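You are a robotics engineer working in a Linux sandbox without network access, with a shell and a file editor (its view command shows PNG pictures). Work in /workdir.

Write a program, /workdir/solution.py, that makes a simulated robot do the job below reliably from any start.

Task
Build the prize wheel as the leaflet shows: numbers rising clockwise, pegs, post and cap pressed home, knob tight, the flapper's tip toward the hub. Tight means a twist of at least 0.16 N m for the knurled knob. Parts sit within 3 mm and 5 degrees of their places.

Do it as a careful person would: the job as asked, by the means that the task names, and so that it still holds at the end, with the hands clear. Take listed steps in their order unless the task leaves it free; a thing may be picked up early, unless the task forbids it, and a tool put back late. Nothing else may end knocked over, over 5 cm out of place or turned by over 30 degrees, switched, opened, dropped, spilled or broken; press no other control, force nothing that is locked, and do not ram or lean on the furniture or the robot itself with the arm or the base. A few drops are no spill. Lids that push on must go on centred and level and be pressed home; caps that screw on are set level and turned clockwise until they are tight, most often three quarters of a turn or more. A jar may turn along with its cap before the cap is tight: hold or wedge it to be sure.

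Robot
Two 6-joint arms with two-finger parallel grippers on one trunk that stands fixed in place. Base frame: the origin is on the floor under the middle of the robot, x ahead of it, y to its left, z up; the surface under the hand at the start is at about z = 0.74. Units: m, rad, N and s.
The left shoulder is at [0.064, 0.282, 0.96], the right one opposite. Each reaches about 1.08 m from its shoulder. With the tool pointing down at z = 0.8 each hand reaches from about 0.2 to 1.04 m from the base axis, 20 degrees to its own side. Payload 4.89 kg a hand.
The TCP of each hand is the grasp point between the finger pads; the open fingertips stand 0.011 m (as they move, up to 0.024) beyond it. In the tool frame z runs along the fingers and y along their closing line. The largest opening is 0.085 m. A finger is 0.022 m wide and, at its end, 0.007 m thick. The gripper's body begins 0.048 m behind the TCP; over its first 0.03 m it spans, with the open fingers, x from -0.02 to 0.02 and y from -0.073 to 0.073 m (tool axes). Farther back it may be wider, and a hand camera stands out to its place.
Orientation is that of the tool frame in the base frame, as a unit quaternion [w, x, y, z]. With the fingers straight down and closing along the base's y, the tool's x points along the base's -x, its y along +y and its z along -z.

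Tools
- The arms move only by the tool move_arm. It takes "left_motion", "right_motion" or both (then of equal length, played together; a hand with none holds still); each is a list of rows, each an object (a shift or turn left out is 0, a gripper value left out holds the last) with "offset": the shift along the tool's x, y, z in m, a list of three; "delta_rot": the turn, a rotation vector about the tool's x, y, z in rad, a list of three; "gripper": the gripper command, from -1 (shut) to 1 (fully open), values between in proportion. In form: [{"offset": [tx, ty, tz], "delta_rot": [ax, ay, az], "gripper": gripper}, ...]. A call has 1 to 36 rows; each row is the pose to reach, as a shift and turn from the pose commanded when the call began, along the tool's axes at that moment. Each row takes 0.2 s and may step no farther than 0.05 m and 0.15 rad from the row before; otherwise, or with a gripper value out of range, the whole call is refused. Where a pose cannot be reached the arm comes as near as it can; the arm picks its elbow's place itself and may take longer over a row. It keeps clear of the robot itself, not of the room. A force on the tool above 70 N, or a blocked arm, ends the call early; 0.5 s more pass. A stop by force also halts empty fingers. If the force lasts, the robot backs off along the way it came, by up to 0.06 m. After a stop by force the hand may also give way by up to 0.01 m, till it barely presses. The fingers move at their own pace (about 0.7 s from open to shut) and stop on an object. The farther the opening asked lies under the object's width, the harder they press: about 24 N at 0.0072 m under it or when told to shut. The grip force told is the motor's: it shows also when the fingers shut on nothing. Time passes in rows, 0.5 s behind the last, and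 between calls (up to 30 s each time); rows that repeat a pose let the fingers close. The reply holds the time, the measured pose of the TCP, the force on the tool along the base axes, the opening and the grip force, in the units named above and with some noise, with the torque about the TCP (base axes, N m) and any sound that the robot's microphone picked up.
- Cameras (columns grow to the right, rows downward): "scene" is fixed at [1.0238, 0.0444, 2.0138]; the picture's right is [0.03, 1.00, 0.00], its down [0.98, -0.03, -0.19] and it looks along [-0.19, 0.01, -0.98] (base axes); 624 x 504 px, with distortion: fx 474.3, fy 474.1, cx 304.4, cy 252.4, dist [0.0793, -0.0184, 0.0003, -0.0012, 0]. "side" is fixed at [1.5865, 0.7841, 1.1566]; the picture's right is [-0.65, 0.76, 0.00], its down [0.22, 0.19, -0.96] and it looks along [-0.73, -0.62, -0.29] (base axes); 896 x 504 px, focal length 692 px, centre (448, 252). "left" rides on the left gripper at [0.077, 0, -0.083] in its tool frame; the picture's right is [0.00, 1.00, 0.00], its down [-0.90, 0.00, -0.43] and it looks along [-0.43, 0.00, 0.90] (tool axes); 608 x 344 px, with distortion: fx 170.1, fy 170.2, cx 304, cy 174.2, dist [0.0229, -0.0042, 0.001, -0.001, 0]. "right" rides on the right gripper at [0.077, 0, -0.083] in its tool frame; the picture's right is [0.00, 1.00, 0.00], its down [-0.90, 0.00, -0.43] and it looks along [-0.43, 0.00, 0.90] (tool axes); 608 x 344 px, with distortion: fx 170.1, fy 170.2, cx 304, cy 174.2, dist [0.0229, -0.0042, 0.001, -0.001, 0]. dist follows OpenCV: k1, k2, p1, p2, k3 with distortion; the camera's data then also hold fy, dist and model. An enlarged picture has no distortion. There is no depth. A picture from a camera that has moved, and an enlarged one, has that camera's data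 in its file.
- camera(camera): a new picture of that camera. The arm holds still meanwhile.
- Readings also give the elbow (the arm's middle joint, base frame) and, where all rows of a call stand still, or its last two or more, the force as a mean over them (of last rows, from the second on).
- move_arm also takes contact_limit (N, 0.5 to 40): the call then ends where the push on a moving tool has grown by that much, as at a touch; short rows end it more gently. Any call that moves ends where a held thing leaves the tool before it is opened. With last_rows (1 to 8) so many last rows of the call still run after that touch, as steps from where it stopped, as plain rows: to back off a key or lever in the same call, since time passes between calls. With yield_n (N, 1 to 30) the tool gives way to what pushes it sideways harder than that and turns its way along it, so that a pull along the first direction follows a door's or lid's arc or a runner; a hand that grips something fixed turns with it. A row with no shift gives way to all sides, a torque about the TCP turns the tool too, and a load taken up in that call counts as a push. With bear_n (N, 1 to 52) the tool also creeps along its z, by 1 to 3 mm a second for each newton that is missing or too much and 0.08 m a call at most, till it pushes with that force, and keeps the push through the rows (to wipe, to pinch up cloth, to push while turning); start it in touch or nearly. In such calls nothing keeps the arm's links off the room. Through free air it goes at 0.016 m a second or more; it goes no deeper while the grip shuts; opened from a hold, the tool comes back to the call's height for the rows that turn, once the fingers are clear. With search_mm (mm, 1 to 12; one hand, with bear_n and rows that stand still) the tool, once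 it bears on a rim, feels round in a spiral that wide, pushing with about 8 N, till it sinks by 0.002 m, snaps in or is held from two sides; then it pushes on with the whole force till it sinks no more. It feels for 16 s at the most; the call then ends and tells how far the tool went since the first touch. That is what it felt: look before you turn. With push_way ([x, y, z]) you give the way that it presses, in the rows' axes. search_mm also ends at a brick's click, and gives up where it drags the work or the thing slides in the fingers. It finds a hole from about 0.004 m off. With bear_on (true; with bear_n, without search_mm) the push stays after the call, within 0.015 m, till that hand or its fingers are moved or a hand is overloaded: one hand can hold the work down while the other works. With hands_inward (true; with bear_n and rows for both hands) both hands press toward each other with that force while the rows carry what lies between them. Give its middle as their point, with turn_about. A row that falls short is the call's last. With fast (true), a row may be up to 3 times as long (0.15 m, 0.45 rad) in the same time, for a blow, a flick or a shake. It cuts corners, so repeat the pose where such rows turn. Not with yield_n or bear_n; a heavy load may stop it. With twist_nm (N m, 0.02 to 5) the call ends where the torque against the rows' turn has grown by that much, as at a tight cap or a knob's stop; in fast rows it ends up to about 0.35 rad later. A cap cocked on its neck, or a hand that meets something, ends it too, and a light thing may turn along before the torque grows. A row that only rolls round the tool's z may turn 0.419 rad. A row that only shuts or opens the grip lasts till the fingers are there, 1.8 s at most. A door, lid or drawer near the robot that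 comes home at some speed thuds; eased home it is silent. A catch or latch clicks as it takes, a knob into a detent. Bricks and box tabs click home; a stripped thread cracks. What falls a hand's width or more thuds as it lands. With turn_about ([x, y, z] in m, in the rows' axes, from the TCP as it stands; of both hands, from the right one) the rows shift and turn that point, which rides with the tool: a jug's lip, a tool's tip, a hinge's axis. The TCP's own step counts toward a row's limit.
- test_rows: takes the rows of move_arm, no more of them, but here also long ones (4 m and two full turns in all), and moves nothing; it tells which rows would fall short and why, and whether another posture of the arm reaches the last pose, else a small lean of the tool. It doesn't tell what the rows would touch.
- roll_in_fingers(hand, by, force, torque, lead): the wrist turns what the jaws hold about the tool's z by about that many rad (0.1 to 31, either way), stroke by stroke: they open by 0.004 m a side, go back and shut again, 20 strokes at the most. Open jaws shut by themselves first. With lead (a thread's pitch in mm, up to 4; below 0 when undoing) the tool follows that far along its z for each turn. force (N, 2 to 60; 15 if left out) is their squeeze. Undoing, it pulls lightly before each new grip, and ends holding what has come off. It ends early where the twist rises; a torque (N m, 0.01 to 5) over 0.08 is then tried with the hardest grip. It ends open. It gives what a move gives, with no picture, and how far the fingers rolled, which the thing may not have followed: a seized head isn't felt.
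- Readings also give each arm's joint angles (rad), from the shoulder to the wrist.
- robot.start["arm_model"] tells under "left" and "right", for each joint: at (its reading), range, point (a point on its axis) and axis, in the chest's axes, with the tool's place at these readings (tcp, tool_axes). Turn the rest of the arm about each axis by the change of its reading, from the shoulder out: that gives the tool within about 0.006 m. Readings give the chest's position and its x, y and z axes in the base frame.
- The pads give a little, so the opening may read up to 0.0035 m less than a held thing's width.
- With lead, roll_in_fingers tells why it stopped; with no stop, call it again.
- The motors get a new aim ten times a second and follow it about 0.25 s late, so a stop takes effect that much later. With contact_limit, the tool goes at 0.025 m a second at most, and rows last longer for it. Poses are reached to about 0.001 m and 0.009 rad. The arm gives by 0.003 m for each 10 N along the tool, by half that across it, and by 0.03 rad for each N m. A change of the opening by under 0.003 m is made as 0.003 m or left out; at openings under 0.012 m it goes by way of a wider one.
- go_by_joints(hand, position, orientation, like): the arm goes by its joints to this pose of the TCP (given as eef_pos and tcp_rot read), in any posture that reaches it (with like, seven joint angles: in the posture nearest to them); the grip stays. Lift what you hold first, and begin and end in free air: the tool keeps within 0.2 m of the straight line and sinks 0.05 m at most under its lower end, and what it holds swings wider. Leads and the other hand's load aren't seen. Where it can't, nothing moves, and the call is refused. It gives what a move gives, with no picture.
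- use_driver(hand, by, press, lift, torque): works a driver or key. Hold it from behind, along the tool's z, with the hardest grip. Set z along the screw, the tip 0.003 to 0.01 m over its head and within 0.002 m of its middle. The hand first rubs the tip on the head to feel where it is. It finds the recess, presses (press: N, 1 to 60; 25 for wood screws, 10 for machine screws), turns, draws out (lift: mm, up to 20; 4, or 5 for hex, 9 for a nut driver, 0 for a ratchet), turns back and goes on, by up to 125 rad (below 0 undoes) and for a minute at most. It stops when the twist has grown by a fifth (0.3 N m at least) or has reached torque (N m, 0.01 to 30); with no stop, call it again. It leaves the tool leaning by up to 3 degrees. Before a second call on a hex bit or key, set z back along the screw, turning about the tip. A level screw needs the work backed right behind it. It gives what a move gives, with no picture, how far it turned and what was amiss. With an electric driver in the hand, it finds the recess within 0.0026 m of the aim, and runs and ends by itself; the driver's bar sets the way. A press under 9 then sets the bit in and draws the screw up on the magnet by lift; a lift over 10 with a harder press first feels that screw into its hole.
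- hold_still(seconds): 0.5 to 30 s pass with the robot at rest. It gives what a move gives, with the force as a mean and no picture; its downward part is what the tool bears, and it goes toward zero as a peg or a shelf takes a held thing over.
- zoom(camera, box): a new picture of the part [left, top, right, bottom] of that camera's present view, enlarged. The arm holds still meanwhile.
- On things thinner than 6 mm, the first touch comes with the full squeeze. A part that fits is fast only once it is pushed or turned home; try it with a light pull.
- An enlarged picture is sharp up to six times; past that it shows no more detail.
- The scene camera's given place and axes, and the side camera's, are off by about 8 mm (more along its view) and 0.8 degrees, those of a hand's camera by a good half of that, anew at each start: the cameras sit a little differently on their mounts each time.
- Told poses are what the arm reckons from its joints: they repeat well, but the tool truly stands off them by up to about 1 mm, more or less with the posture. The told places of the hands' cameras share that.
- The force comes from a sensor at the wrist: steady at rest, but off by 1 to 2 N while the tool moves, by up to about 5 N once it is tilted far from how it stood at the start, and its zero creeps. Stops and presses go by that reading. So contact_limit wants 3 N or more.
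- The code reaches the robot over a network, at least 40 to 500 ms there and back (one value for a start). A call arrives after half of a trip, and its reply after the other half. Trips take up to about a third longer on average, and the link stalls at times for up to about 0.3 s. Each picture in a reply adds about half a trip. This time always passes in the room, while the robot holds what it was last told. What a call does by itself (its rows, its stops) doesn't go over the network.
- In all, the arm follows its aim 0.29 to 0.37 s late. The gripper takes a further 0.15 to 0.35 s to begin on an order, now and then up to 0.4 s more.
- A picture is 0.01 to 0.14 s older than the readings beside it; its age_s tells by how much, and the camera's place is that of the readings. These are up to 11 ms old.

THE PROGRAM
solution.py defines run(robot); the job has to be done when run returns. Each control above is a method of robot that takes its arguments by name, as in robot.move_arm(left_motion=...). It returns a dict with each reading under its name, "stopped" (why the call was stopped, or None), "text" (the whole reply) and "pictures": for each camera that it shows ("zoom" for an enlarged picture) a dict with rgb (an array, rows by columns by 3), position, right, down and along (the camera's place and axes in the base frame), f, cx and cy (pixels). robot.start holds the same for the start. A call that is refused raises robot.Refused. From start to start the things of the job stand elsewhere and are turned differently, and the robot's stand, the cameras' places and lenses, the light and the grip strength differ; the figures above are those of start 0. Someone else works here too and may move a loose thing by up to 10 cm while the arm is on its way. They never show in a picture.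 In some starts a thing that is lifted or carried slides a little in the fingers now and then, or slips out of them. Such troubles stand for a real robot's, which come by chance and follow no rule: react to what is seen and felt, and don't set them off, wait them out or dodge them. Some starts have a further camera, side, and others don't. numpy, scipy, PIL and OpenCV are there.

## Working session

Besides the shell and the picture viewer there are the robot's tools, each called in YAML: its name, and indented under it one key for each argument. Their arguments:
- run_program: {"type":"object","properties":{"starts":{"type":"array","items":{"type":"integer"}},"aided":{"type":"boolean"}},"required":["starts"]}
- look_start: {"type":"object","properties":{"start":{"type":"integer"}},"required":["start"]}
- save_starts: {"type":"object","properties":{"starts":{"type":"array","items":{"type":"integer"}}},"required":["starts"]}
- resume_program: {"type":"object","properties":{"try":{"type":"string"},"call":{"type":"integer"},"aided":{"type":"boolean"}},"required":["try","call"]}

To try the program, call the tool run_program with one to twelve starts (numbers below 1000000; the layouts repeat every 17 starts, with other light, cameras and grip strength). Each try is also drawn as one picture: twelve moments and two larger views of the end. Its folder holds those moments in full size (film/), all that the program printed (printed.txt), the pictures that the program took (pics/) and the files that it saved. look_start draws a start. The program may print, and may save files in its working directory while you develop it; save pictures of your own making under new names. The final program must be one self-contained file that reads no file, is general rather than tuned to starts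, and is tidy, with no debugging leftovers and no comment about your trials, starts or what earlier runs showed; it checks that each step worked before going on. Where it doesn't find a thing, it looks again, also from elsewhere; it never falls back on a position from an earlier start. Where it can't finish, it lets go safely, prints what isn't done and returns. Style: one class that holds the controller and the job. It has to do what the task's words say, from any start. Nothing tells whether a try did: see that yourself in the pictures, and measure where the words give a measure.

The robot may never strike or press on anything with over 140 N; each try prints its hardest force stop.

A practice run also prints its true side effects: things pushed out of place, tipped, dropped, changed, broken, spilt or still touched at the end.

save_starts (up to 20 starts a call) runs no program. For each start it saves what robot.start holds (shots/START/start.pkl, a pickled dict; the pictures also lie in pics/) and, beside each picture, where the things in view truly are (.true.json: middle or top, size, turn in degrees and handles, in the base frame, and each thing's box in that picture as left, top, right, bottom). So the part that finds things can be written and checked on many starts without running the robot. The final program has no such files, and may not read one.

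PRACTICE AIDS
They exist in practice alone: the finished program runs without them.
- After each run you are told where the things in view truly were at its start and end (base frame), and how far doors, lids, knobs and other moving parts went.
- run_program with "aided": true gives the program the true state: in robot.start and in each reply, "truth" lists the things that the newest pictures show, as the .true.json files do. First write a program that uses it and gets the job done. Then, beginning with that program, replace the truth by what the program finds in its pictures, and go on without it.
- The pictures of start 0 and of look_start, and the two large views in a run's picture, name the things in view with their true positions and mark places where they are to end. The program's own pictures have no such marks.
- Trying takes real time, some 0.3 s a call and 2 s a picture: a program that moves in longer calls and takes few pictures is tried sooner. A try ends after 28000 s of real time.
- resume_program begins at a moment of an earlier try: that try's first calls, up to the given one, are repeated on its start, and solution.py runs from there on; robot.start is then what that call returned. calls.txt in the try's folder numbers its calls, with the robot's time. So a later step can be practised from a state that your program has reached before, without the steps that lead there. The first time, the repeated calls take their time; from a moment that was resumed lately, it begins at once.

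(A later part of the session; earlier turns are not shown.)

```bash
cd /workdir && sed -n 84,135p src/b_kit.py; cat src/d_arm.py
```

```text
    solid(np.array([(x, y, z) for x, z in ((0, 0), (-308, 0), (-118, -212)) for y in (-210, 210)]) * MM, 3)])

# Brightness, red over green and green over blue, as log ratios to the bare table: middle and spread.
COLOURS = dict(
    red=((-0.95, 1.35, 0.1), (0.7, 0.65, 0.45)), yellow=((-0.42, 0.14, 1.65), (0.35, 0.15, 0.65)),
    green=((-0.86, -1.45, 0.4), (0.45, 0.65, 0.3)), white=((0.33, -0.05, -0.1), (0.2, 0.07, 0.08)),
    blue=((-0.7, -1.15, -0.77), (0.45, 0.55, 0.35)), orange=((-0.6, 0.6, 1.25), (0.45, 0.2, 0.7)),
    wood=((-0.3, 0.165, 0.45), (0.6, 0.1, 0.3)), brass=((-0.7, 0.16, 1.05), (1.2, 0.2, 0.72)),
    steel=((-0.45, -0.13, -0.19), (1.1, 0.11, 0.12)), black=((-1.35, -0.07, -0.15), (0.8, 0.28, 0.38)),
    enamel=((-1.05, -0.58, 0.0), (0.75, 0.48, 0.22)), teak=((-0.6, 0.25, 0.16), (0.8, 0.15, 0.3)),
    rubber=((-1.4, -0.19, -0.29), (0.85, 0.22, 0.24)))
BARE_WHEEL = (0.22, 0.6), (0.16, 0.4)  # the two hues of its wood, taken by themselves: middle and spread


def grasps(width, low, angles=(0,), tilts=(0, 12, 24, 35, 45), at=(0, 0), askew=0, pad=-8):
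    """Tool poses over a resting part. The closing line is level, at one of the angles to the part's
    y; the tool leans about it by a tilt, either way, and the pads end low above the part's foot.
    Leaning pads touch it that far from their middle. Fingers that come askew need a wider span and
    turn the part square as they close."""
    tip, out = fingertip(width * MM), []
    for angle, tilt in grid(angles, np.union1d(tilts, np.negative(tilts))) * DEG:
        tool = turn(z=angle) @ DOWN @ turn(y=tilt)
        touch = carry(tool, np.array([pad * MM * np.clip(tilt / (15 * DEG), -1, 1), 0, tip - 3 * MM]))
        lowest = carry(tool, np.array([(side * PAD_HALF, 0, tip) for side in (-1, 1)]))[:, 2].min()
        there, tool = shift(*np.array(at) * MM), shift(*-touch[:2], low * MM - lowest) @ tool
        out.append(Record(tool=there @ turn(z=askew * DEG) @ tool, square=there @ tool, width=width * MM, tilt=tilt,
                          span=width * MM + 2 * PAD_HALF * abs(askew) * DEG, rough=False))
    return out


def kind(body, colour, turns=1, holds=(), rough=(), rest=np.eye(4), pulls=range(0, 360, 15), righted=None):
    """A sort of thing. It rests on the table in the pose rest, and turns headings tell it apart.
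    The rough grasps only serve to get it out of a tight place, and so do a fingertip's pulls, in these
    directions. A part that is upside down has to be laid down righted before it can be fitted."""
    corners = np.vstack([s.corners for s in body.solids])
    holds = [Record(**{**vars(hold), "tool": inverse(rest) @ hold.tool, "square": inverse(rest) @ hold.square, "rough": k > 0})
             for k, some in enumerate((holds, rough)) for hold in some]
    return Record(body=body, colour=colour, turns=turns, holds=holds, rest=rest, pulls=np.array(pulls) * DEG,
                  lying=abs(rest[2, 2]) < 0.1, righted=righted, corners=corners, radius=norm(carry(rest, corners)[:, :2]).max())


def tipped(height, angle, middle):
    """How a part rests that is tipped by an angle, with a point of its axis at a height."""
    return shift(z=height * MM) @ turn(y=angle * DEG) @ shift(z=-middle * MM)


PEG_HOLDS = grasps(10, 0.8, (0, 180), (0, 15, 25, 35, 45), (9, 0)) + grasps(10, 0.8, (0, 180), (0, 20), (-2, 0)) \
    + [hold for y in (-7, 0, 7) for hold in grasps(36, 1, (90, 270), (0,), (-2, y))] \
    + grasps(36, 0.8, (90, 270), (20, 40), (-2, 0))
PEG_ROUGH = [hold for x in (-3, 4, 11) for askew in (-32, -16, 16, 32)
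             for hold in grasps(10, 0.8, (0, 180), (0, 15, 30, 45), (x, 0), askew)] \
    + [hold for x in (-12, 18) for askew in (-20, 0, 20) for hold in grasps(10, 0.8, (0, 180), (0,), (x, 0), askew)] \
    # ------------------------------------------------------------ the arms and the room around them

    @staticmethod
    def joints_for(hand, tools):
        """Pan, lift, elbow, pitch, bend and roll that give the tool these poses, elbow up."""
        x, z, place = (tools[..., :3, k] * MIRROR[hand] for k in (0, 2, 3))
        wrist = place - HAND_LENGTH * z - SHOULDER
        pan = np.arctan2(wrist[..., 1], wrist[..., 0]) - np.arcsin(WRIST_ASIDE / np.maximum(norm(wrist[..., :2]), WRIST_ASIDE))
        out = np.stack([np.cos(pan), np.sin(pan), 0 * pan], -1)
        bend = np.arccos(np.clip((z * np.cross(UP, out)).sum(-1), -1, 1))
        pitch = np.arctan2(-(z * out).sum(-1), -z[..., 2])
        back = np.sin(pitch)[..., None] * UP - np.cos(pitch)[..., None] * out
        far, high = ((wrist + WRIST_LINK * back) * out).sum(-1), wrist[..., 2] + WRIST_LINK * back[..., 2]
        elbow = np.arccos(np.clip((far ** 2 + high ** 2 - UPPER_ARM ** 2 - FOREARM ** 2) / (2 * UPPER_ARM * FOREARM), -1, 1))
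        lift = np.arctan2(far, high) - np.arctan2(FOREARM * np.sin(elbow), UPPER_ARM + FOREARM * np.cos(elbow))
        roll = np.arctan2((z * np.cross(back, x)).sum(-1), (back * x).sum(-1))
        return np.stack([pan, lift, elbow, pitch, bend, roll], -1)

    @staticmethod
    def arm_at(hand, joints):
        """The tool's poses at rows of joints, and the centres of the spheres that fill the arm."""
        (s1, s2, _, s4, s5, s6), (c1, c2, _, c4, c5, c6) = np.sin(joints).T[..., None], np.cos(joints).T[..., None]
        slope = joints[:, 1:3].sum(1)[:, None]
        out, aside = np.c_[c1, s1, 0 * c1], np.c_[-s1, c1, 0 * c1]
        upper, fore = UPPER_ARM * (s2 * out + c2 * UP), FOREARM * (np.sin(slope) * out + np.cos(slope) * UP)
        link = c4 * out - s4 * UP
        z = c5 * aside - s5 * (s4 * out + c4 * UP)
        x = -c6 * link - s6 * np.cross(z, link)
        limbs = np.stack([upper, fore, aside, WRIST_LINK * link], 1)
        place = SHOULDER + upper + fore + WRIST_ASIDE * aside + WRIST_LINK * link + HAND_LENGTH * z
        x, z, place = (v * MIRROR[hand] for v in (x, z, place))
        tools = np.tile(np.eye(4), (len(joints), 1, 1))
        tools[:, :3] = np.stack([x, np.cross(z, x), z, place], -1)
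        return tools, (SHOULDER + ARM_SPHERES[:, :4] @ limbs) * MIRROR[hand]

    def in_range(self, joints):
        return ((joints > JOINT_LIMITS[0]) & (joints < JOINT_LIMITS[1])).all(-1)

    def solids(self, without=()):
        return [s for name, thing in self.things.items() if name not in without for s in thing.solids]

    def room(self, hand, tools, spheres, solids, most=12 * MM):
        """The free room around each sphere of the hand and the arm, at each pose of the tool."""
        centres = np.concatenate([spheres[:, :3] @ tools[:, :3, :3].transpose(0, 2, 1) + tools[:, None, :3, 3],
                                  self.arm_at(hand, self.joints_for(hand, tools))[1]], 1)
        radii = np.r_[spheres[:, 3], ARM_SPHERES[:, 4]]
        room = gaps(solids + BODY[hand], centres.reshape(-1, 3), np.tile(radii, len(tools)), most).reshape(centres.shape[:2])
        over_table = centres[..., 2] - radii - TABLE - np.where(radii > 40 * MM, 15 * MM, 0)
        return np.where((over_table < 0) | (radii > 20 * MM), np.minimum(room, over_table), room)

    def effort(self, hand, tools, width, solids):
        """How awkward it is to bring the tool straight down to each pose; infinite where it can't be done."""
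        joints, above = self.joints_for(hand, tools), self.joints_for(hand, shift(z=HOVER) @ tools)
        able = self.in_range(joints) & self.in_range(above) & (np.abs(joints - above)[:, 5] < 1)
        cost = np.full(len(tools), np.inf)
        if able.any():
            spheres = hand_spheres(width)
            wanted = np.r_[np.maximum(2 * MM + 0.08 * norm(spheres[:, :3]), 5 * MM), [26 * MM] * len(ARM_SPHERES)]
            room = self.room(hand, tools[able], spheres, solids, 26 * MM)
            tight = np.maximum(1 - room / wanted, 0) ** 3
            _, _, elbow, _, bend, roll = joints[able].T
            posture = 0.02 * roll ** 2 + 0.3 * (bend - np.pi / 2) ** 2 + 2 * np.maximum(elbow - 2.2, 0) \
                + 2 * np.maximum(0.55 - np.minimum(elbow, above[able, 2]), 0)
            blocked = (room < np.where(wanted > 20 * MM, -9 * MM, 0.8 * MM)).any(1)
            cost[able] = np.where(blocked, np.inf, posture + 0.1 * tight.sum(1) + 1.5 * tight[:, wanted > 8 * MM].max(1)
                                  + GRAZE_COST * (room.min(1) < 0.8 * MM))
        return cost + 0.4 * self.doubt * self.chance.random(len(cost))

    def possible(self, hand, tool, width, solids):
        """Whether a pose that differs a little from the planned one will still do."""
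        return self.in_range(self.joints_for(hand, tool)) and self.room(hand, tool[None], hand_spheres(width), solids).min() > -4 * MM

    @staticmethod
    def line(start, goal):
        twist = twist_between(start, goal)
        count = int(max(norm(twist[:3]) / (5 * MM), norm(twist[3:]) / 0.03)) + 1
        return np.array([nudged(start, twist * k / count) for k in range(count + 1)])

    def column(self, hand, tool, height):
        """The joints that raise the tool to a height: straight up, but inward where the arm is too short."""
        joints = self.joints_for(hand, self.line(tool, shift(z=max(height - tool[2, 3], 0)) @ tool))
        joints[:, 1:3] += np.maximum(min(0.3, joints[0, 2]) - joints[:, 2:3], 0) * (-0.48, 1)
        return joints

    def load_spheres(self):
        """Spheres, in the tool's frame, around the part that is held."""
        edges = KINDS[self.held.name].body.edges[:, :3]
        points = carry(self.held.grip, edges[::len(edges) // 100 + 1])
        return np.c_[points, np.full(len(points), 1 * MM)]

    def route(self, hand, goal, width):
        """The lowest free way to the goal: up, over by the joints, and down."""
        start, spheres, solids = self.tool(hand), hand_spheres(width), self.solids()
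        if self.held and self.held.hand == hand:
            spheres, solids = np.vstack([spheres, self.load_spheres()]), self.solids([self.held.name])
        ways = []
        for height in TABLE + np.array([0.0, 0.1, 0.13, 0.16, 0.2, 0.25, 0.31, 0.38, 0.45]):
            up, down = self.column(hand, start, height), self.column(hand, goal, height)[::-1]
            count = int(np.abs(down[0] - up[-1]) @ (1, 0.7, 0.5, 0.4, 0.3, 0.15) / 0.012) + 2
            way = self.arm_at(hand, np.vstack([up, np.linspace(up[-1], down[0], count), down]))[0]
            room = self.room(hand, way, spheres, solids + GROUND, WAY_ROOM).min(1)
            gone = np.r_[0, np.cumsum(norm(np.diff(way[:, :3, 3], axis=0)))]
            wanted = np.minimum(np.minimum(room[0] + 0.1 * gone, room[-1] + 0.1 * (gone[-1] - gone)), WAY_ROOM)
            ways.append(((room - wanted).min(), room.min() - min(room[0], room[-1], 3 * MM), way))
            if ways[-1][0] > -2 * MM:
                return way
        _, spare, way = max(ways, key=lambda entry: entry[1] + 0.1 * entry[0])
        if spare < -2 * MM:
            raise Trouble(f"the {hand} hand has no free way")
        return way
```

```bash
cd /workdir && cat src/e_fit.py src/f_find.py
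```

```text
    # ------------------------------------------------------------ fitting shapes to pictures

    @staticmethod
    def view_of(picture):
        """A picture as a pinhole view with smooth, nearly linear colours."""
        rgb, f = np.asarray(picture["rgb"], np.uint8), float(picture["f"])
        if picture.get("dist") is not None:
            K = np.array([[f, 0, picture["cx"]], [0, picture.get("fy", f), picture["cy"]], [0, 0, 1]])
            rgb = cv2.undistort(rgb, K, np.asarray(picture["dist"], float), None, K * [[1], [f / K[1, 1]], [1]])
        rgb = cv2.GaussianBlur(((rgb.astype(np.float32) + DARK) / 255) ** GAMMA, (0, 0), 0.8)
        axes = Rotation.from_matrix(np.array([picture["right"], picture["down"], picture["along"]]).T)
        told = pose(picture["position"], axes.as_matrix())
        centre = np.array([picture["cx"], picture["cy"] * f / picture.get("fy", f)]) + PIXEL_SHIFT
        return Record(rgb=rgb, told=told, pose=told, f=f, centre=centre, size=np.array(rgb.shape[1::-1]),
                      arms=[], screens=[])

    @staticmethod
    def project(view, points):
        local = (points - view.pose[:3, 3]) @ view.pose[:3, :3]
        return view.centre + view.f * local[..., :2] / np.maximum(local[..., 2:], 1e-3)

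    @staticmethod
    def sample(image, pixels):
        flat = np.asarray(pixels, np.float32).reshape(-1, 2)
        square = np.resize(flat, (len(flat) // 512 + 1, 512, 2))
        values = cv2.remap(image, square, None, cv2.INTER_LINEAR, borderMode=cv2.BORDER_REPLICATE)
        return values.reshape(-1, *image.shape[2:])[:len(flat)].reshape(*pixels.shape[:-1], *image.shape[2:])

    def seen_edges(self, view, body, T):
        """The shape's edge points that the view should show, their pixels and edge normals."""
        eye = view.pose[:3, 3]
        points, tangents = outline_of(body, carry(inverse(T), eye))
        points, tangents = carry(T, points), tangents @ T[:3, :3].T
        pixels = self.project(view, points)
        keep = (pixels > 4).all(1) & (pixels < view.size - 5).all(1)
        keep[keep] = ~hidden(view.screens, points[keep], eye)
        keep[keep] = ~hidden(view.arms, eye + 1.4 * (points[keep] - eye), eye)  # also before the fingers' own edges
        points, pixels = points[keep], pixels[keep]
        along = unit(self.project(view, points + tangents[keep] * 1e-4) - pixels)
        return points, pixels, along[:, ::-1] * (1, -1)

    def edge_rows(self, view, body, T, reach):
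        """How a twist of the shape moves its edges, how far the picture's lie off them, and their weights."""
        points, pixels, normals = self.seen_edges(view, body, T)
        if len(points) < 12:
            return np.zeros((0, 6)), np.zeros(0), np.zeros(0)
        steps = np.arange(-reach - 2, reach + 3)
        line = pixels[:, None] + normals[:, None] * steps[:, None]
        along = normals[:, None, ::-1] * (1, -1)
        profile = sum(self.sample(view.rgb, line + along * k) for k in (-1.5, 0, 1.5))
        profile = profile / profile.mean(1, keepdims=True) @ COLOUR_PLANES.T / GAMMA
        slope = norm(profile[:, 2:] - profile[:, :-2]) / 2
        before, middle, after = slope[:, :-2], slope[:, 1:-1], slope[:, 2:]
        peak = (middle >= before) & (middle > after) & (middle > EDGE_FLOOR)
        merit = peak * np.sqrt(middle) * np.exp(-0.5 * (steps[2:-2] / (0.7 * reach)) ** 2)
        index = np.arange(len(points)), merit.argmax(1)
        a, b, c = before[index], middle[index], after[index]
        miss = steps[2:-2][index[1]] + 0.5 * (a - c) / np.minimum(a - 2 * b + c, -1e-9)
        weight = peak[index] * b / (b + 2 * EDGE_FLOOR)
        local = (points - view.pose[:3, 3]) @ view.pose[:3, :3]
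        pull = np.c_[normals, -(normals * local[:, :2]).sum(1) / local[:, 2]] * view.f / local[:, 2:]
        pull = pull @ view.pose[:3, :3].T
        return np.c_[pull, np.cross(points - T[:3, 3], pull)], np.where(peak[index], miss, 0), weight

    @staticmethod
    def robust_step(rows, miss, weight, amounts, reach):
        """The change of the amounts, each likely within one, that best explains the misses."""
        step = np.zeros(len(amounts))
        for _ in range(4):
            w = weight / (1 + ((miss - rows @ step) / (0.4 * reach)) ** 2)
            step = np.linalg.solve(rows.T @ (rows * w[:, None]) + np.eye(len(step)), rows.T @ (w * miss) - amounts)
        return step

    def refine(self, views, body, T, freedom, reaches=(6, 4, 3, 2, 2)):
        """Fits the shape's pose to the edges. The rows of freedom are the likely twists.

        Returns the pose and how well the pictures bear it out, from 0 to 1."""
        amounts, start, support = np.zeros(len(freedom)), T, 0.0
        for reach in reaches:
            rows, miss, weight = map(np.concatenate, zip(*[self.edge_rows(v, body, T, reach) for v in views]))
            if not len(rows):
                return start, 0.0
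            rows = rows @ freedom.T
            step = self.robust_step(rows, miss, weight * min(1, 60 * len(views) / len(rows)), amounts, reach)
            amounts += step
            T = nudged(start, amounts @ freedom)
            support = float(np.mean(np.minimum(1.5 * weight, 1) * (np.abs(miss - rows @ step) < 1.5)))
        return T, support

    def sweep(self, view, body, T, twists, blur):
        """A few of T's twisted copies: those whose outlines lie on the strongest edges, the best first."""
        points, _, normals = self.seen_edges(view, body, T)
        if len(points) < 12:
            return [T]
        pick = slice(None, None, len(points) // 120 + 1)
        arms, normals = points[pick] - T[:3, 3], normals[pick]
        turns = Rotation.from_rotvec(twists[:, 3:]).as_matrix()
        pixels = self.project(view, arms @ turns.transpose(0, 2, 1) + (T[:3, 3] + twists[:, :3])[:, None])
        smooth = np.log(cv2.GaussianBlur(view.rgb, (0, 0), blur)) @ COLOUR_PLANES.T / GAMMA
        jump = norm(self.sample(smooth, pixels + normals * blur) - self.sample(smooth, pixels - normals * blur))
        merit, best = (jump / (jump + 0.15)).mean(1), []
        while len(best) < 4 and merit.max() > 0:
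            best.append(merit.argmax())
            merit[norm(pixels - pixels[best[-1]]).mean(1) < 2.5 * blur] = 0
        return [nudged(T, twists[k]) for k in best] or [T]

    def contrast(self, view, body, T):
        """How sharply the colour changes across the shape's edges, from 0 to 1."""
        _, pixels, normals = self.seen_edges(view, body, T)
        inner, outer = (np.log(self.sample(view.rgb, pixels + side * normals)) for side in (-1.5, 1.5))
        jump = norm((outer - inner) @ COLOUR_PLANES.T) / GAMMA
        return float((jump / (jump + 0.1)).sum() / max(len(jump), 12))

    def match(self, view, body, T, slide, swing=0.0, steps=8, tries=1):
        """Finds a shape that stands within slide and swing of T, at T's height."""
        scale = view.f / norm(T[:3, 3] - view.pose[:3, 3])
        step = max(slide / steps, 1.5 / scale)
        angles = span(swing, step / norm(body.edges[:, :3]).max())
        twists = grid(span(slide, step), span(slide, step), [0], [0], [0], angles)
        freedom = np.diag([4 * MM, 4 * MM, 0.3 * MM, 0, 0, 0.1 if swing else 0])
        return self.best_fit(view, body, [self.refine([view], body, guess, freedom, (int(1.5 * step * scale) + 1, 4, 3, 2, 2))
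                                          for guess in self.sweep(view, body, T, twists, max(0.7 * step * scale, 1.2))[:tries]])

    def best_fit(self, view, body, fits):
        """Of some poses with their supports, the one that explains the most of a view."""
        return max(fits, key=lambda fit: fit[1] * len(self.seen_edges(view, body, fit[0])[0]) ** 0.5)

    # ------------------------------------------------------------ finding things on the table

    def chart(self, views, atop):
        """The table from above: each cell's colour against that of the bare table around it."""
        cells = np.c_[grid(*map(np.arange, CHART_SIZE)) * CELL + CHART_CORNER, np.full(np.prod(CHART_SIZE), CHART_LEVEL)]
        total = np.zeros((*CHART_SIZE, 4), np.float32)
        for view in views:
            pixels = self.project(view, cells).reshape(*CHART_SIZE, 2).astype(np.float32)
            weight = np.clip(np.minimum(pixels, view.size - 1 - pixels).min(-1), 0, 99).astype(np.float32)
            weight *= (view.f / norm(cells - view.pose[:3, 3]).reshape(CHART_SIZE) * MM) ** 4
            weight[self.shadow(view.arms, view.pose[:3, 3], 3)] = 0
            total += np.dstack([cv2.remap(view.rgb, pixels, None, cv2.INTER_LINEAR), weight > 0]) * weight[..., None]
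        shown = total[..., 3] > 0
        light = np.log(np.maximum(total[..., :3], 1e-15) / np.maximum(total[..., 3:], 1e-12)) / GAMMA
        smooth = cv2.GaussianBlur(light, (0, 0), 0.8)
        slope = np.hypot(cv2.Sobel(smooth, -1, 1, 0), cv2.Sobel(smooth, -1, 0, 1)).max(-1) / 8
        flat = cv2.morphologyEx(np.uint8(shown & (slope < 0.02)), cv2.MORPH_OPEN, np.ones((5, 5), np.uint8))
        limits = self.table if self.table is not None else self.extent(flat)
        top = ((cells[:, :2] >= limits[0]) & (cells[:, :2] < limits[1])).all(1).reshape(CHART_SIZE)
        bare = self.largest(flat & top)
        known = np.dstack([light, np.ones(CHART_SIZE, np.float32)]) * bare[..., None] + (0, 0, 0, 1e-9)
        around = cv2.GaussianBlur(known, (0, 0), 6) + 0.02 * cv2.GaussianBlur(known, (0, 0), 20) \
            + 1e-4 * known.mean((0, 1))
        return Record(tones=(light - around[..., :3] / around[..., 3:]) @ TONE_PLANES.T, free=top & shown,
                      views=views, limits=limits, atop=atop)

    def extent(self, flat):
        """The near and far corners of the table top, which is the largest wide patch of even colour."""
        bare = self.largest(cv2.morphologyEx(flat, cv2.MORPH_OPEN, np.ones((11, 11), np.uint8)))
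        limits = [np.flatnonzero(count >= 0.25 * count.max())[[0, -1]] for count in (bare.sum(1), bare.sum(0))]
        return np.array(limits).T * CELL + CHART_CORNER

    @staticmethod
    def largest(mask):
        _, labels, sizes, _ = cv2.connectedComponentsWithStats(np.uint8(mask), connectivity=4)
        return labels == 1 + np.r_[sizes[1:, cv2.CC_STAT_AREA], 0].argmax()

    @staticmethod
    def shadow(solids, eye, border=0):
        """The chart's cells that the solids cover, as seen from the eye."""
        mask = np.zeros(CHART_SIZE, np.uint8)
        for s in solids:
            rays = s.corners - eye
            flat = eye[:2] + rays[:, :2] * (eye[2] - CHART_LEVEL) / np.maximum(-rays[:, 2:], 0.01)
            cells = np.int32(np.round(8 * (flat - CHART_CORNER)[:, ::-1] / CELL))
            cv2.fillConvexPoly(mask, cv2.convexHull(np.ascontiguousarray(cells)), 1, shift=3)
        return cv2.dilate(mask, np.ones((2 * border + 1,) * 2, np.uint8)) > 0

    @staticmethod
    def likeness(tones, colour):
        middle, spread = COLOURS[colour]
        return np.float32(1 / (1 + (((tones - middle) / spread) ** 2).sum(-1) ** 2))

    def spots(self, chart, sort):
        """The free places whose colours best fill the sort's outline and end there: poses and merits."""
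        like = self.likeness(chart.tones, sort.colour) * chart.free
        solids = placed(sort.body.solids, sort.rest)
        half = int(sort.radius / CELL) + 6
        patch = cv2.boxFilter(like, -1, (half, half))
        rows, columns = np.nonzero(patch >= 0.2 * patch.max())
        first = np.maximum([rows.min() - half, columns.min() - half], 0)
        like, taken = (np.float32(a[first[0]:rows.max() + half, first[1]:columns.max() + half]) for a in (like, ~chart.free))
        best, angles = np.zeros_like(like), np.zeros_like(like)
        for spin in spins(sort.turns):
            inside = np.zeros((2 * half + 1,) * 2, np.uint8)
            for s in placed(solids, spin):
                cells = np.int32(np.round(8 * (s.corners[:, 1::-1] / CELL + half)))
                cv2.fillConvexPoly(inside, cv2.convexHull(np.ascontiguousarray(cells)), 1, shift=3)
            border = cv2.dilate(inside, np.ones((7, 7), np.uint8)) - inside
            kernel = np.float32(inside / inside.sum() - 0.7 * border / border.sum())
            merit = cv2.filter2D(like, -1, kernel, borderType=cv2.BORDER_CONSTANT) \
                - cv2.filter2D(taken, -1, np.float32(0.3 * border / border.sum()))
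            angles[merit > best], best = heading(spin), np.maximum(merit, best)
        found = []
        while len(found) < (8 if sort.turns == 1 or sort is KINDS["rack"] else 3) and best.max() > 0.12:
            _, merit, _, cell = cv2.minMaxLoc(best)
            place = shift(*(CHART_CORNER + (first + cell[::-1]) * CELL), TABLE)
            found.append((place @ turn(z=angles[cell[::-1]]) @ sort.rest, merit))
            cv2.circle(best, cell, half - 3, 0, -1)
        return found

    def spot_leaflet(self, chart):
        """The leaflet's foot is the straight edge that its bluish paper turns toward the base."""
        paper = np.uint8((chart.tones[..., 1:].sum(-1) < -0.06) & chart.free)
        for change, size in ((cv2.MORPH_OPEN, 2), (cv2.MORPH_CLOSE, 5)):
            paper = cv2.morphologyEx(paper, change, np.ones((size, size), np.uint8))
        outline = cv2.findContours(np.uint8(self.largest(paper)), cv2.RETR_EXTERNAL, cv2.CHAIN_APPROX_NONE)[0]
        points = np.vstack(outline or [np.zeros((1, 1, 2))])[:, 0, ::-1] * CELL + CHART_CORNER
        facing = np.arctan2(*(self.things["base"].T[:2, 3] - points.mean(0))[::-1])
        lines = []
        for angle in facing + span(40 * DEG, 0.5 * DEG):
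            ahead = points @ polar(1, angle)
            lines += [(angle, points[np.abs(ahead - level) < 3 * MM]) for level in ahead.max() - np.arange(40) * CELL]
        angle, foot = max(lines, key=lambda line: len(line[1]))
        middle = np.percentile(foot, (2, 98), axis=0).mean(0)
        return shift(*middle, TABLE) @ turn(z=angle) @ LEAN, len(foot) * CELL / 0.42

    def best_view(self, views, T, radius):
        """The most enlarged view that shows this much around T, else the one that shows the most."""
        def worth(view):
            pixel, scale = self.project(view, T[:3, 3]), view.f / norm(T[:3, 3] - view.pose[:3, 3])
            room = np.minimum(pixel, view.size - pixel).min() / scale
            return min(room, radius), round(np.log(scale), 1), room
        return max(views, key=worth)

    def settled(self, name, sort, T):
        """How a part comes to rest that is let down at T, on the table or on whatever other things are there."""
        spot = T @ inverse(sort.rest)
        spot = shift(*spot[:2, 3], TABLE) @ turn(z=heading(spot))
        points = carry(spot @ sort.rest, sort.body.edges[:, :3]) - spot[:3, 3]
        points = np.vstack([points * (share, share, 1) for share in (0.9, 0.6, 0.3)])
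        under = [s for other, thing in self.things.items() if other != name for s in placed(thing.sort.body.solids, thing.T)]
        needed = heights(under, points[:, :2] + spot[:2, 3]) - points[:, 2]
        slopes = grid(*[span(0.36, 0.02)] * 2)
        lifts = (needed - slopes @ points[:, :2].T).max(1)
        k = (lifts + 1 * MM * norm(slopes)).argmin()
        return nudged(spot, np.r_[0, 0, lifts[k] + 0.5 * MM, slopes[k, 1], -slopes[k, 0], 0]) @ sort.rest

    def raised(self, name, sort, T, eye):
        """The poses in which a part may rest on other things if, to the eye, it seems to lie on the table at T."""
        sight, found = (eye - T[:3, 3]) / (eye[2] - T[2, 3]), []
        for level in (15 * MM, 40 * MM, 60 * MM):
            for _ in range(2):
                there = self.settled(name, sort, shift(*level * sight) @ T)
                level = (there - T)[2, 3]
            if level < HIGHEST_PERCH and all(norm((there - other)[:3, 3]) > 2 * MM for other in found):
                found.append(there)
        return found

    def guesses(self, chart, name, sort):
        """Poses at which the chart may show a thing, with their merits."""
        if name == "leaflet":
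            return [self.spot_leaflet(chart)]
        found = [(T, merit) for spot, merit in self.spots(chart, sort) for T in self.either_way(sort, spot)]
        if chart.atop:
            return [(T, merit) for spot, merit in found for T in self.raised(name, sort, spot, chart.views[0].pose[:3, 3])]
        if sort is KINDS["post"] and "rack" in self.things:
            found += [(self.things["rack"].T @ shift(end * (POST_IN_RACK + off) * MM) @ sort.rest, 0.6)
                      for end, off in grid((-1, 1), span(15, 5))]
        return found

    @staticmethod
    def either_way(sort, T):
        """A pose and, for a part that lies on its side, the pose with the ends changed."""
        return T @ inverse(sort.rest) @ spins(2 if sort.lying else 1) @ sort.rest

    def find(self, chart, name, ghosts, lenience):
        """Looks for a thing in the free part of the chart, but not at the ghosts. Returns its pose, or None."""
        fits = [(1.35 - lenience, None)]
        for sort in self.sorts(name):
            for T, merit in self.guesses(chart, name, sort):
                view = self.best_view(chart.views, T, min(sort.radius, 0.06 if name == "rack" else 0.22))
                view.screens = self.solids(without=[name])
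                slide = np.clip(0.15 * sort.radius, 3 * MM, 20 * MM)
                T, support = self.match(view, sort.body, T, slide, 0 if sort.turns == 1 else 2.5 / sort.turns)
                support += self.contrast(view, sort.body, T)
                self.note("find", name, merit, support, T)
                small = min(17 * MM / sort.radius, 1)  # shadows pass for small things more easily
                if all(norm(ghost - T[:3, 3]) > 6 * MM for ghost in ghosts):
                    fits.append((support + 0.5 * merit - 0.35 * small, T))
        return max(fits, key=lambda fit: fit[0])[1]

    def strike_out(self, chart, name):
        """Takes a known thing off the chart. For a search atop things, cells of another colour stay."""
        thing = self.things[name]
        plain = not (chart.atop and thing.sort.colour) or self.likeness(chart.tones, thing.sort.colour) > 0.5
        for eye in {tuple(view.pose[:3, 3]) for view in chart.views}:
            chart.free &= ~(self.shadow(thing.solids, np.array(eye), 1) & plain)

    def chart_things(self, views, names, ghosts=(), lenience=0.0, atop=False):
        """Finds the named things, the large ones first, beside all others or atop them. Returns the chart."""
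        chart = self.chart(views, atop)
        for name in names:
            self.things.pop(name, None)
        for name in self.things:
            self.strike_out(chart, name)
        for name in [name for name in KINDS if name in names]:
            T = self.find(chart, name, ghosts, lenience)
            if T is not None:
                self.set_thing(name, T)
                self.strike_out(chart, name)
        return chart
```

```bash
cd /workdir && cat src/h_eye.py
```

```text
    # ------------------------------------------------------------ looking

    def snap(self, camera, box=None):
        reply = self.call("zoom", camera=camera, box=[float(b) for b in box]) if box else self.call("camera", camera=camera)
        view = self.view_of(reply["pictures"]["zoom" if box else camera])
        view.pose = view.told @ self.trim[camera]
        for hand in HANDS:
            view.arms += placed(fingers(self.width(hand)) if hand == camera else HAND, self.tool(hand))
        return view

    def look(self, camera, centre, radius):
        """An enlarged view of what lies within a radius of a point."""
        lens = self.lens[camera]
        lens.pose = (self.tool(camera) @ self.mount[camera] if camera in HANDS else lens.told) @ self.trim[camera]
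        around = self.project(lens, centre + radius * bevels(1))
        share = np.clip((np.ptp(around, axis=0) / lens.size).max(), 1 / 6, 1)
        corner = np.clip((around.min(0) + around.max(0) - share * lens.size) / 2, 0, (1 - share) * lens.size)
        return self.snap(camera, [*corner, *(corner + share * lens.size)])

    def overview(self, camera):
        """A camera's whole view and enlarged parts of it."""
        size = self.lens[camera].size
        return [self.snap(camera)] + [self.snap(camera, [*corner * size, *(corner + 0.4) * size])
                                      for corner in grid((0, 0.3, 0.6), (0, 0.3, 0.6))]

    def adjust(self, camera, views, found, spread):
        """Trims a camera so that all its views show the base at one pose. found: where each shows it now."""
        start, trim, amounts = self.things["base"].T, self.trim[camera], np.zeros(12)
        for reach in (30, 6, 4, 3, 2, 2):
            T, fits = nudged(start, (amounts * spread)[:6]), []
            for view, guess in zip(views, found or [T] * len(views)):
                rows, miss, weight = self.edge_rows(view, BASE, guess, 3 if found else reach)
                axes, lever = view.pose[:3, :3], guess[:3, 3] - view.pose[:3, 3]
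                by_camera = -np.c_[rows[:, :3] @ axes, (rows[:, 3:] + np.cross(lever, rows[:, :3])) @ axes]
                fits.append((np.c_[rows, by_camera] * spread, miss + rows @ twist_between(T, guess), weight * 0.3))
            rows, miss, weight = map(np.concatenate, zip(*fits))
            amounts += self.robust_step(rows, miss, weight, amounts, reach)
            self.trim[camera], found = trim @ nudged(np.eye(4), (amounts * spread)[6:]), None
            for view in views:
                view.pose = view.told @ self.trim[camera]
        self.set_thing("base", nudged(start, (amounts * spread)[:6]))
        support = np.mean((weight > 0) & (np.abs(miss) < 1.5)) if len(miss) else 0
        self.note("adjust", camera, support, twist_between(np.eye(4), self.trim[camera]) / MM, self.things["base"].T[:3, 3])
        if support < 0.4:
            raise Trouble(f"the {camera} camera doesn't show the base clearly")

    def vantages(self, hand, centre, distance, room):
        """Roomy poses of the tool from which its camera sees a point, the easiest first."""
        tools = np.array([shift(*centre) @ turn(z=yaw) @ DOWN @ turn(x=side) @ turn(y=tilt) @ shift(-0.03, 0, -distance)
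                          for yaw, side, tilt in grid(np.arange(0, 360, 20), (-15, 0, 15), (-25, -12, 0, 15)) * DEG])
        joints = self.joints_for(hand, tools)
        free = self.room(hand, tools, hand_spheres(OPEN), self.solids(), 2 * room).min(1) > room
        cost = np.abs(joints[:, 5]) + np.abs(joints[:, 3:5] - (0, np.pi / 2)).sum(1)
        able = np.flatnonzero(free & self.in_range(joints) & (joints[:, 2] > 0.4) & (np.abs(joints[:, 5]) < 2))
        return tools[able[cost[able].argsort()]]

    def calibrate(self, hand):
        """Finds how the hand's camera truly sits, from unlike views of the base."""
        tools = self.vantages(hand, self.things["base"].T[:3, 3] + 20 * MM * UP, 0.16, 40 * MM)
        if not len(tools):
            raise Trouble(f"the {hand} hand can't look at the base")
        chosen = [0]
        for _ in range(3):
            chosen.append(np.min([norm(rotvec(inverse(tools[k]) @ tools) * (2, 2, 1)) for k in chosen], 0).argmax())
        views, found = [], []
        for k in sorted(chosen, key=lambda k: self.joints_for(hand, tools[k])[5]):
            self.travel(hand, tools[k], OPEN)
            T = self.things["base"].T
            view = self.look(hand, carry(T, np.array([25, 0, 20]) * MM), 0.13)
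            view.screens = self.solids(["base"])
            T = self.match(view, BASE, T, 15 * MM if views else 45 * MM, 0.1, 12)[0]
            T, support = self.refine([view], BASE, T, np.diag([8 * MM] * 3 + [0.02] * 3), (8, 6, 4, 3, 2))
            self.note("calibrate", hand, support, T[:3, 3])
            if support > 0.4:
                views.append(view)
                found.append(T)
                self.set_thing("base", shift(*T[:2, 3], TABLE) @ turn(z=heading(T)))
        if len(views) < 3:
            raise Trouble(f"the {hand} camera doesn't find the base")
        self.adjust(hand, views, found, np.array([0.02, 0.02, 0, 0, 0, 0.1] + [5 * MM] * 3 + [0.01] * 3))

    def get_bearings(self):
        """Charts the table and brings all cameras into agreement about the base."""
        self.trim = dict.fromkeys(self.lens, np.eye(4))
        self.park()
        self.chart_things(self.overview("scene"), list(KINDS))
        for hand in HANDS:
            if "base" not in self.things:
                self.chart_things(self.overview(hand), self.missing(KINDS))
        if "base" not in self.things:
            raise Trouble("the base isn't to be seen")
        seen = self.things["base"].T
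        for hand in HANDS:
            self.calibrate(hand)
        self.park()
        close = self.look("scene", carry(seen, np.array([25, 0, 20]) * MM), 0.13)
        close.screens = self.solids(["base"])
        seen = self.match(close, BASE, seen, 25 * MM, 0.1, 12)[0]
        seen = self.refine([close], BASE, seen, np.diag([0.01, 0.01, 0.03, 0, 0, 0.05]), (8, 6, 4, 3, 2))[0]
        self.adjust("scene", [close], [seen], np.array([0] * 6 + [8 * MM, 8 * MM, 25 * MM] + [0.015] * 3))
        self.table = self.chart_things(self.overview("scene"), [name for name in KINDS if name != "base"]).limits
        self.seek()

    def missing(self, names):
        return [name for name in names if name not in self.things]

    def survey(self):
        """Finds the work and all loose parts anew. Pegs are sought atop things only as a last resort,
        since the wheel's own brass passes for them."""
        self.park()
        self.find_work()
        if "leaflet" in self.things:
            self.find_leaflet()
        views = self.overview("scene")
        self.chart_things(views, [name for name in ("rack", *SEATS) if not self.fitted(name)], self.ghosts)
        self.seek()
        self.chart_things(views, [name for name in self.missing(SEATS) if name not in PEGS], self.ghosts, atop=True)
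        if all(name not in self.things or self.fitted(name) for name in self.due()):
            self.chart_things(views, self.missing(self.due())[:1], self.ghosts, lenience=0.45, atop=self.doubt % 2 == 0)

    def find_work(self):
        """Follows the base, with all that is on it, if it has been pushed away."""
        top = "wheel" if self.fitted("wheel") else "base"
        T = self.things[top].T
        view = self.look("scene", T[:3, 3], 0.24)
        view.screens = self.solids([top])
        found, support = self.match(view, KINDS[top].body, T, 0.11, steps=25)
        self.note("work", top, support, found)
        if support > 0.5 and norm((found - T)[:2, 3]) > 5 * MM:
            self.set_thing("base", shift(*(found - T)[:2, 3]) @ self.things["base"].T)
            view.screens = self.solids(["base"])
            self.set_thing("base", self.match(view, BASE, self.things["base"].T, 3 * MM, np.pi)[0])

    def find_leaflet(self):
        """Measures the leaflet anew. It counts as moved only if it fits clearly better elsewhere."""
        before, view = self.things["leaflet"].T, self.look("scene", self.middle("leaflet"), 0.3)
        view.screens = self.solids(["leaflet"])
        fits = [self.match(view, LEAFLET, before, slide * MM, 3 * DEG, tries=4) for slide in (15, 50, 110)]
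        T, support = max(fits, key=lambda fit: fit[1] - min(3 * norm((fit[0] - before)[:3, 3]), 0.06))
        self.note("locate", "leaflet", support, T, view)
        if support > 0.55:
            self.set_thing("leaflet", T)

    def look_down(self, centre, distance):
        """Brings the handier hand's camera over a point. Returns the hand, or None if none gets there."""
        for hand in sorted(HANDS, key=lambda hand: norm(self.tool(hand)[:3, 3] - centre)):
            tools = self.vantages(hand, centre, distance, 25 * MM)
            if len(tools):
                self.travel(hand, tools[self.chance.integers(min(len(tools), 1 + 8 * self.doubt))], OPEN)
                return hand
        return None

    def seek(self):
        """Looks for missing things with the hand cameras: from afar, from around the base, and in their seats."""
        base = self.things["base"].T
        for spot in (*HANDS, *carry(base, np.c_[polar(0.2, np.arange(4) * 90 * DEG), np.zeros(4)])):
            if self.missing(KINDS):
                self.note("seek", self.missing(KINDS), spot)
                hand = spot if isinstance(spot, str) else self.look_down(spot, 0.2)
                if hand:
                    self.chart_things(self.overview(hand), self.missing(KINDS))
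        for name in self.missing(self.due()):
            host, seats = self.seats(name)
            for seat in seats[::len(ROUND) if len(seats) >= len(ROUND) else 1]:
                hand = name not in self.things and self.look_down((self.things[host].T @ seat)[:3, 3], 0.12)
                if hand:
                    self.measure_seat(hand, name)
                    self.set_thing(name, self.things[host].T @ seat, seat)
                    if not self.sighted(hand, name, 0.65):
                        self.forget(name)

    def locate(self, view, name, slide):
        """Measures a thing that stands near its recorded pose. Returns whether the view shows it there."""
        thing, body, perched = self.things[name], KINDS[name].body, self.perched(name)
        view.screens = self.solids([name])
        guesses = [(thing.sort, thing.T)]
        if thing.seat is None and (name in PEGS or len(self.sorts(name)) > 1):
            spot = thing.T @ inverse(thing.sort.rest)
            spot[2, 3] = spot[2, 3] if perched else TABLE
            guesses += [(sort, spot @ spin @ sort.rest) for sort in self.sorts(name)
                        for spin in spins(4 if name in PEGS else sort.turns)]
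        fits = [self.match(view, body, guess, slide, 0 if sort.turns == 1 or name == "rack" else 2.5 / sort.turns,
                           tries=4 if len(guesses) == 1 else 1) for sort, guess in guesses]
        T, support = self.best_fit(view, body, self.resting_fits(view, name, fits) if perched else fits)
        if name == "wheel":
            T = self.wheel_turn(view, T)
        elif name in FALLEN and self.sort_at(name, T).lying and not perched:
            T, support = self.best_fit(view, body, [self.match(view, body, guess, 5 * MM, 0.1, 10, tries=4)
                                                    for guess in self.either_way(self.sort_at(name, T), T)])
        if self.doubt and name in self.loose() and name in self.due():  # it may have fallen onto something
            T, support = self.best_fit(view, body, [(T, support), *self.leaning_fits(view, body, T, support + 0.12)])
        self.note("locate", name, support, T, view)
        if support > 0.55:
            self.move_thing(name, T)
        return support > 0.55

    def resting_fits(self, view, name, rough):
        """Fits of a part as it would rest on other things, around the best rough fit of each sort."""
        body, fits = KINDS[name].body, []
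        for sort in [KINDS[name], *FALLEN.get(name, ())]:
            alike = [fit for fit in rough if self.sort_at(name, fit[0]) is sort]
            for T in self.either_way(sort, self.best_fit(view, body, alike)[0]) if alike else ():
                fits += [self.match(view, body, self.settled(name, sort, shift(*off) @ T), 4 * MM, 0.1 * (sort.turns > 1))
                         for off in grid(*[span(4 * MM, 4 * MM)] * 2)]
        return fits

    def leaning_fits(self, view, body, T, least):
        """The fits higher up than T, at any lean, that have more than the least support."""
        freedom, reach = np.diag([5 * MM] * 3 + [0.1, 0.1, 0.05]), (16, 12, 8, 6, 4, 3, 2, 2)
        fits = [self.refine([view], body, self.match(view, body, shift(z=height * MM) @ T, 20 * MM)[0], freedom, reach)
                for height in (3, 8, 13, 18, 24)]
        return [fit for fit in fits if fit[1] > least and fit[0][2, 3] > T[2, 3] + 2.5 * MM]

    def wheel_turn(self, view, T):
        """The wheel's pose, turned so that ribs, segments and holes lie as the view shows them."""
        riders = [name for name in SEGMENTS + PEGS if self.fitted(name)]
        view.screens = self.solids(["wheel", *riders])
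        face = joined(RIBS, MOUTHS, *[moved(KINDS[name].body, self.things[name].seat) for name in riders])
        spin = np.diag([0.5 * MM, 0.5 * MM, 0, 0, 0, 0.02])
        for _ in range(2):
            T = self.sweep(view, face, T, grid(*[[0]] * 5, span(30 * DEG, 0.5 * DEG)), 1.5)[0]
            T = T @ turn(z=self.sectors_off(view, T) * 60 * DEG)
        T = self.refine([view], face, T, spin, (4, 3, 2))[0]
        return self.refine([view], shape([WHEEL.edges, MOUTHS.edges], WHEEL.cones, WHEEL.solids + face.solids), T, spin, (4, 3, 2))[0]

    def segment_hues(self, view, poses):
        """The hues at some spots on top of a segment in each pose, and which of them the view shows."""
        spots = np.array([carry(T, grid((-18, 0, 18), (-18, 18), [11]) * MM) for T in poses])
        pixels = self.project(view, spots)
        shown = (pixels > 0).all(-1) & (pixels < view.size).all(-1)
        shown &= ~hidden(view.arms + view.screens, spots.reshape(-1, 3), view.pose[:3, 3]).reshape(shown.shape)
        return (np.log(self.sample(view.rgb, pixels)) @ TONE_PLANES.T)[shown][:, 1:] / GAMMA, shown

    def bare(self, view, T):
        """Whether the wheel's wood shows at a segment's pose. The ribs around an empty seat have its outline."""
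        hues, (middle, spread) = self.segment_hues(view, [T])[0], BARE_WHEEL
        return len(hues) > 0 and norm((np.median(hues, 0) - middle) / spread) < 1

    def sectors_off(self, view, T):
        """By how many sectors the wheel is turned against T, as the segments' colours tell."""
        if not self.fitted(SEGMENTS[0]):
            return 0
        hues, shown = self.segment_hues(view, T @ spins(6) @ self.things[SEGMENTS[0]].seat)
        if shown.any(1).sum() < 3:
            return 0
        colours = np.array([COLOURS[KINDS[name if self.fitted(name) else "wheel"].colour][0][1:] for name in SEGMENTS])
        expected = colours[(np.c_[:6] - np.nonzero(shown)[0]) % 6]
        strength = np.clip((hues * expected).sum(-1) / norm(expected) ** 2, 0.3, 1.5)  # glare makes colours pale
        misses = np.minimum(norm(hues - strength[..., None] * expected), 1).mean(1)
        return int(misses.argmin()) if misses.min() < misses[0] - 0.1 else 0

    def middle(self, name):
        return carry(self.things[name].T, KINDS[name].corners.mean(0))

    def measure(self, hand, name):
        """Measures a loose part and the things next to it."""
        sort, centre = self.things[name].sort, self.middle(name)
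        view = self.look(hand, centre, sort.radius + 25 * MM)
        if not self.locate(view, name, 14 * MM):
            self.ghosts.append(self.things[name].T[:3, 3])
            raise Trouble(f"the {name} isn't where it was")
        for other, thing in list(self.things.items()):
            near = gaps(thing.solids, centre[None], np.array([sort.radius]), 1.0)[0] < 25 * MM
            if near and other != name and thing.seat is None and other not in ("base", "leaflet", "post"):
                self.locate(view, other, 7 * MM)

    def measure_work(self, hand):
        """Measures where the base stands and how the wheel is turned on it."""
        base, top = self.things["base"].T, "wheel" if self.fitted("wheel") else "base"
        before, view = self.things[top].T, self.look(hand, carry(base, np.array([20, 0, 30]) * MM), 0.125)
        if not self.locate(view, top, 8 * MM):
            raise Trouble(f"the {top} isn't where it was")
        T = self.things[top].T
        sight = unit((T - view.pose)[:3, 3])
        farther = (T - before)[:2, 3] @ unit(sight[:2])
        if abs(farther) < 4 * MM:  # a grazing view tells little about small shifts along it
            T = shift(*-farther * max(0.9 - 1.8 * sight[2] ** 2, 0) * unit(sight[:2])) @ T
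        off = (T - base)[:2, 3]
        if top == "wheel" and norm(off) > WHEEL_PLAY:
            self.set_thing("base", shift(*off - WHEEL_PLAY * unit(off)) @ base)
        self.move_thing(top, T)
        if self.fitted(SEGMENTS[0]) and abs(heading(inverse(before) @ T)) > 20 * DEG:
            raise Trouble("the wheel has turned by itself")

    def measure_seat(self, hand, name):
        """Measures the place that a part goes to. The held wheel hides its own."""
        if name != "wheel":
            self.measure_work(hand)
        if name in MAST:
            base, arm, riders = self.things["base"].T, shift(SOCKET * MM), MAST[:MAST.index(name)]
            body = joined(BASE, *[moved(KINDS[rider].body, inverse(base) @ self.things[rider].T) for rider in riders])
            view = self.look(hand, carry(base @ arm, (40 if riders else 15) * MM * UP), 40 * MM)
            view.screens = self.solids(["base", *riders])
            T, support = self.match(view, body, base, 4 * MM, 0.1)
            self.note("socket", "base", support, T, view, (T @ arm - base @ arm)[:3, 3] / MM)
            if support > 0.55:
                socket = (T @ arm)[:3, 3]
                self.set_thing("base", shift(*socket) @ turn(z=np.arctan2(*(socket - base[:3, 3])[1::-1])) @ inverse(arm))

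    def fit_load(self, view, tool):
        """The held part's pose. It may have slid or swung between the pads since it was last seen."""
        body, T = KINDS[self.held.name].body, tool @ self.held.grip
        axes, pivot = tool[:3, :3].T, carry(tool, np.array([0, 0, fingertip(self.held.width) - 5 * MM]))
        moves = np.block([[axes, 0 * axes], [np.cross(axes, T[:3, 3] - pivot), axes]])
        blur = max(0.6 * MM * view.f / norm(pivot - view.pose[:3, 3]), 1.5)
        if self.held.name == "flapper":  # it is held by its round boss
            T = self.sweep(view, body, T, np.outer(span(0.4, 0.02), np.r_[0, 0, 0, T[:3, 2]]), 2 * blur)[0]
        fits = [(doubt, *self.refine([view], body, guess, moves * freedom)) for doubt, twists, freedom in SLIPS
                for guess in self.sweep(view, body, T, twists @ moves, blur)]
        vague = min(20 * MM / KINDS[self.held.name].radius, 1)  # a small part shows less of how it leans
        return max(fits, key=lambda fit: fit[2] - vague * fit[0] - 15 * norm((fit[1] - T)[:3, 3]))[1:]

    def measure_load(self):
        """Measures how the held part sits in the fingers."""
        hand, name = self.held.hand, self.held.name
        tool = self.tool(hand)
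        view = self.look(hand, self.middle(name), 0.7 * KINDS[name].radius + 14 * MM)
        T, support = self.fit_load(view, tool)
        self.note("load", name, support, T, view, twist_between(self.held.grip, inverse(tool) @ T) / MM)
        if support < 0.6:
            raise Trouble(f"the {name} doesn't sit in the fingers as it should")
        self.held.grip = inverse(tool) @ T
        self.set_thing(name, T)

    def sighted(self, hand, name, least):
        """Looks whether a part lies at its seat. A segment that lies awry there counts as loose again."""
        sort, T = KINDS[name], self.things[name].T
        view = self.look(hand, self.middle(name), sort.radius + 14 * MM)
        view.screens = self.solids([name])
        if name == "flapper":
            found, support = self.match(view, sort.body, T, 2 * MM, np.pi, 2)
        elif FITTINGS[name].home is None:
            found, support = self.match(view, sort.body, T, 6 * MM, 0.1 * (name in SEGMENTS))
        else:
            aside = span(2 * MM, 1 * MM)
            shifts = grid(aside, aside, np.arange(0, FITTINGS[name].entry, 0.5 * MM), [0], [0], [0])
            freedom = np.diag([1 * MM] * 3 + [0.03, 0.03, 0])
            found, support = self.best_fit(view, sort.body, [self.refine([view], sort.body, guess, freedom, (8, 6, 4, 3, 2))
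                                                             for guess in self.sweep(view, sort.body, T, shifts, 3.0)])
        off = twist_between(T, found)
        self.note("inspect", name, support, found, view, twist_between(np.eye(4), inverse(T) @ found) / MM)
        if support <= least or (name in SEGMENTS and self.bare(view, found)):
            return False
        if name == "flapper":
            self.move_thing(name, T @ turn(z=off[5]))
        elif name in SEGMENTS and (norm(off[:2]) > 2 * MM or abs(off[5]) > 2.5 * DEG):
            self.set_thing(name, found)
        return True

    def review(self, names):
        """Takes a clear look at fitted parts. Those that aren't there count as missing."""
        hand = self.look_down(np.mean([self.middle(name) for name in names], 0), 0.12)
        if hand:
            self.measure_work(hand)
        for name in names:
            if not hand or not self.sighted(hand, name, 0.5):
                self.forget(name)

    def inspect(self, hand, name):
        """Makes sure that a part that was let go is at its seat."""
        self.measure_work(hand)
        if name != "wheel" and not self.sighted(hand, name, 0.6):
            self.review([name])
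        if name not in self.things:
            raise Trouble(f"the {name} isn't in its seat")
```

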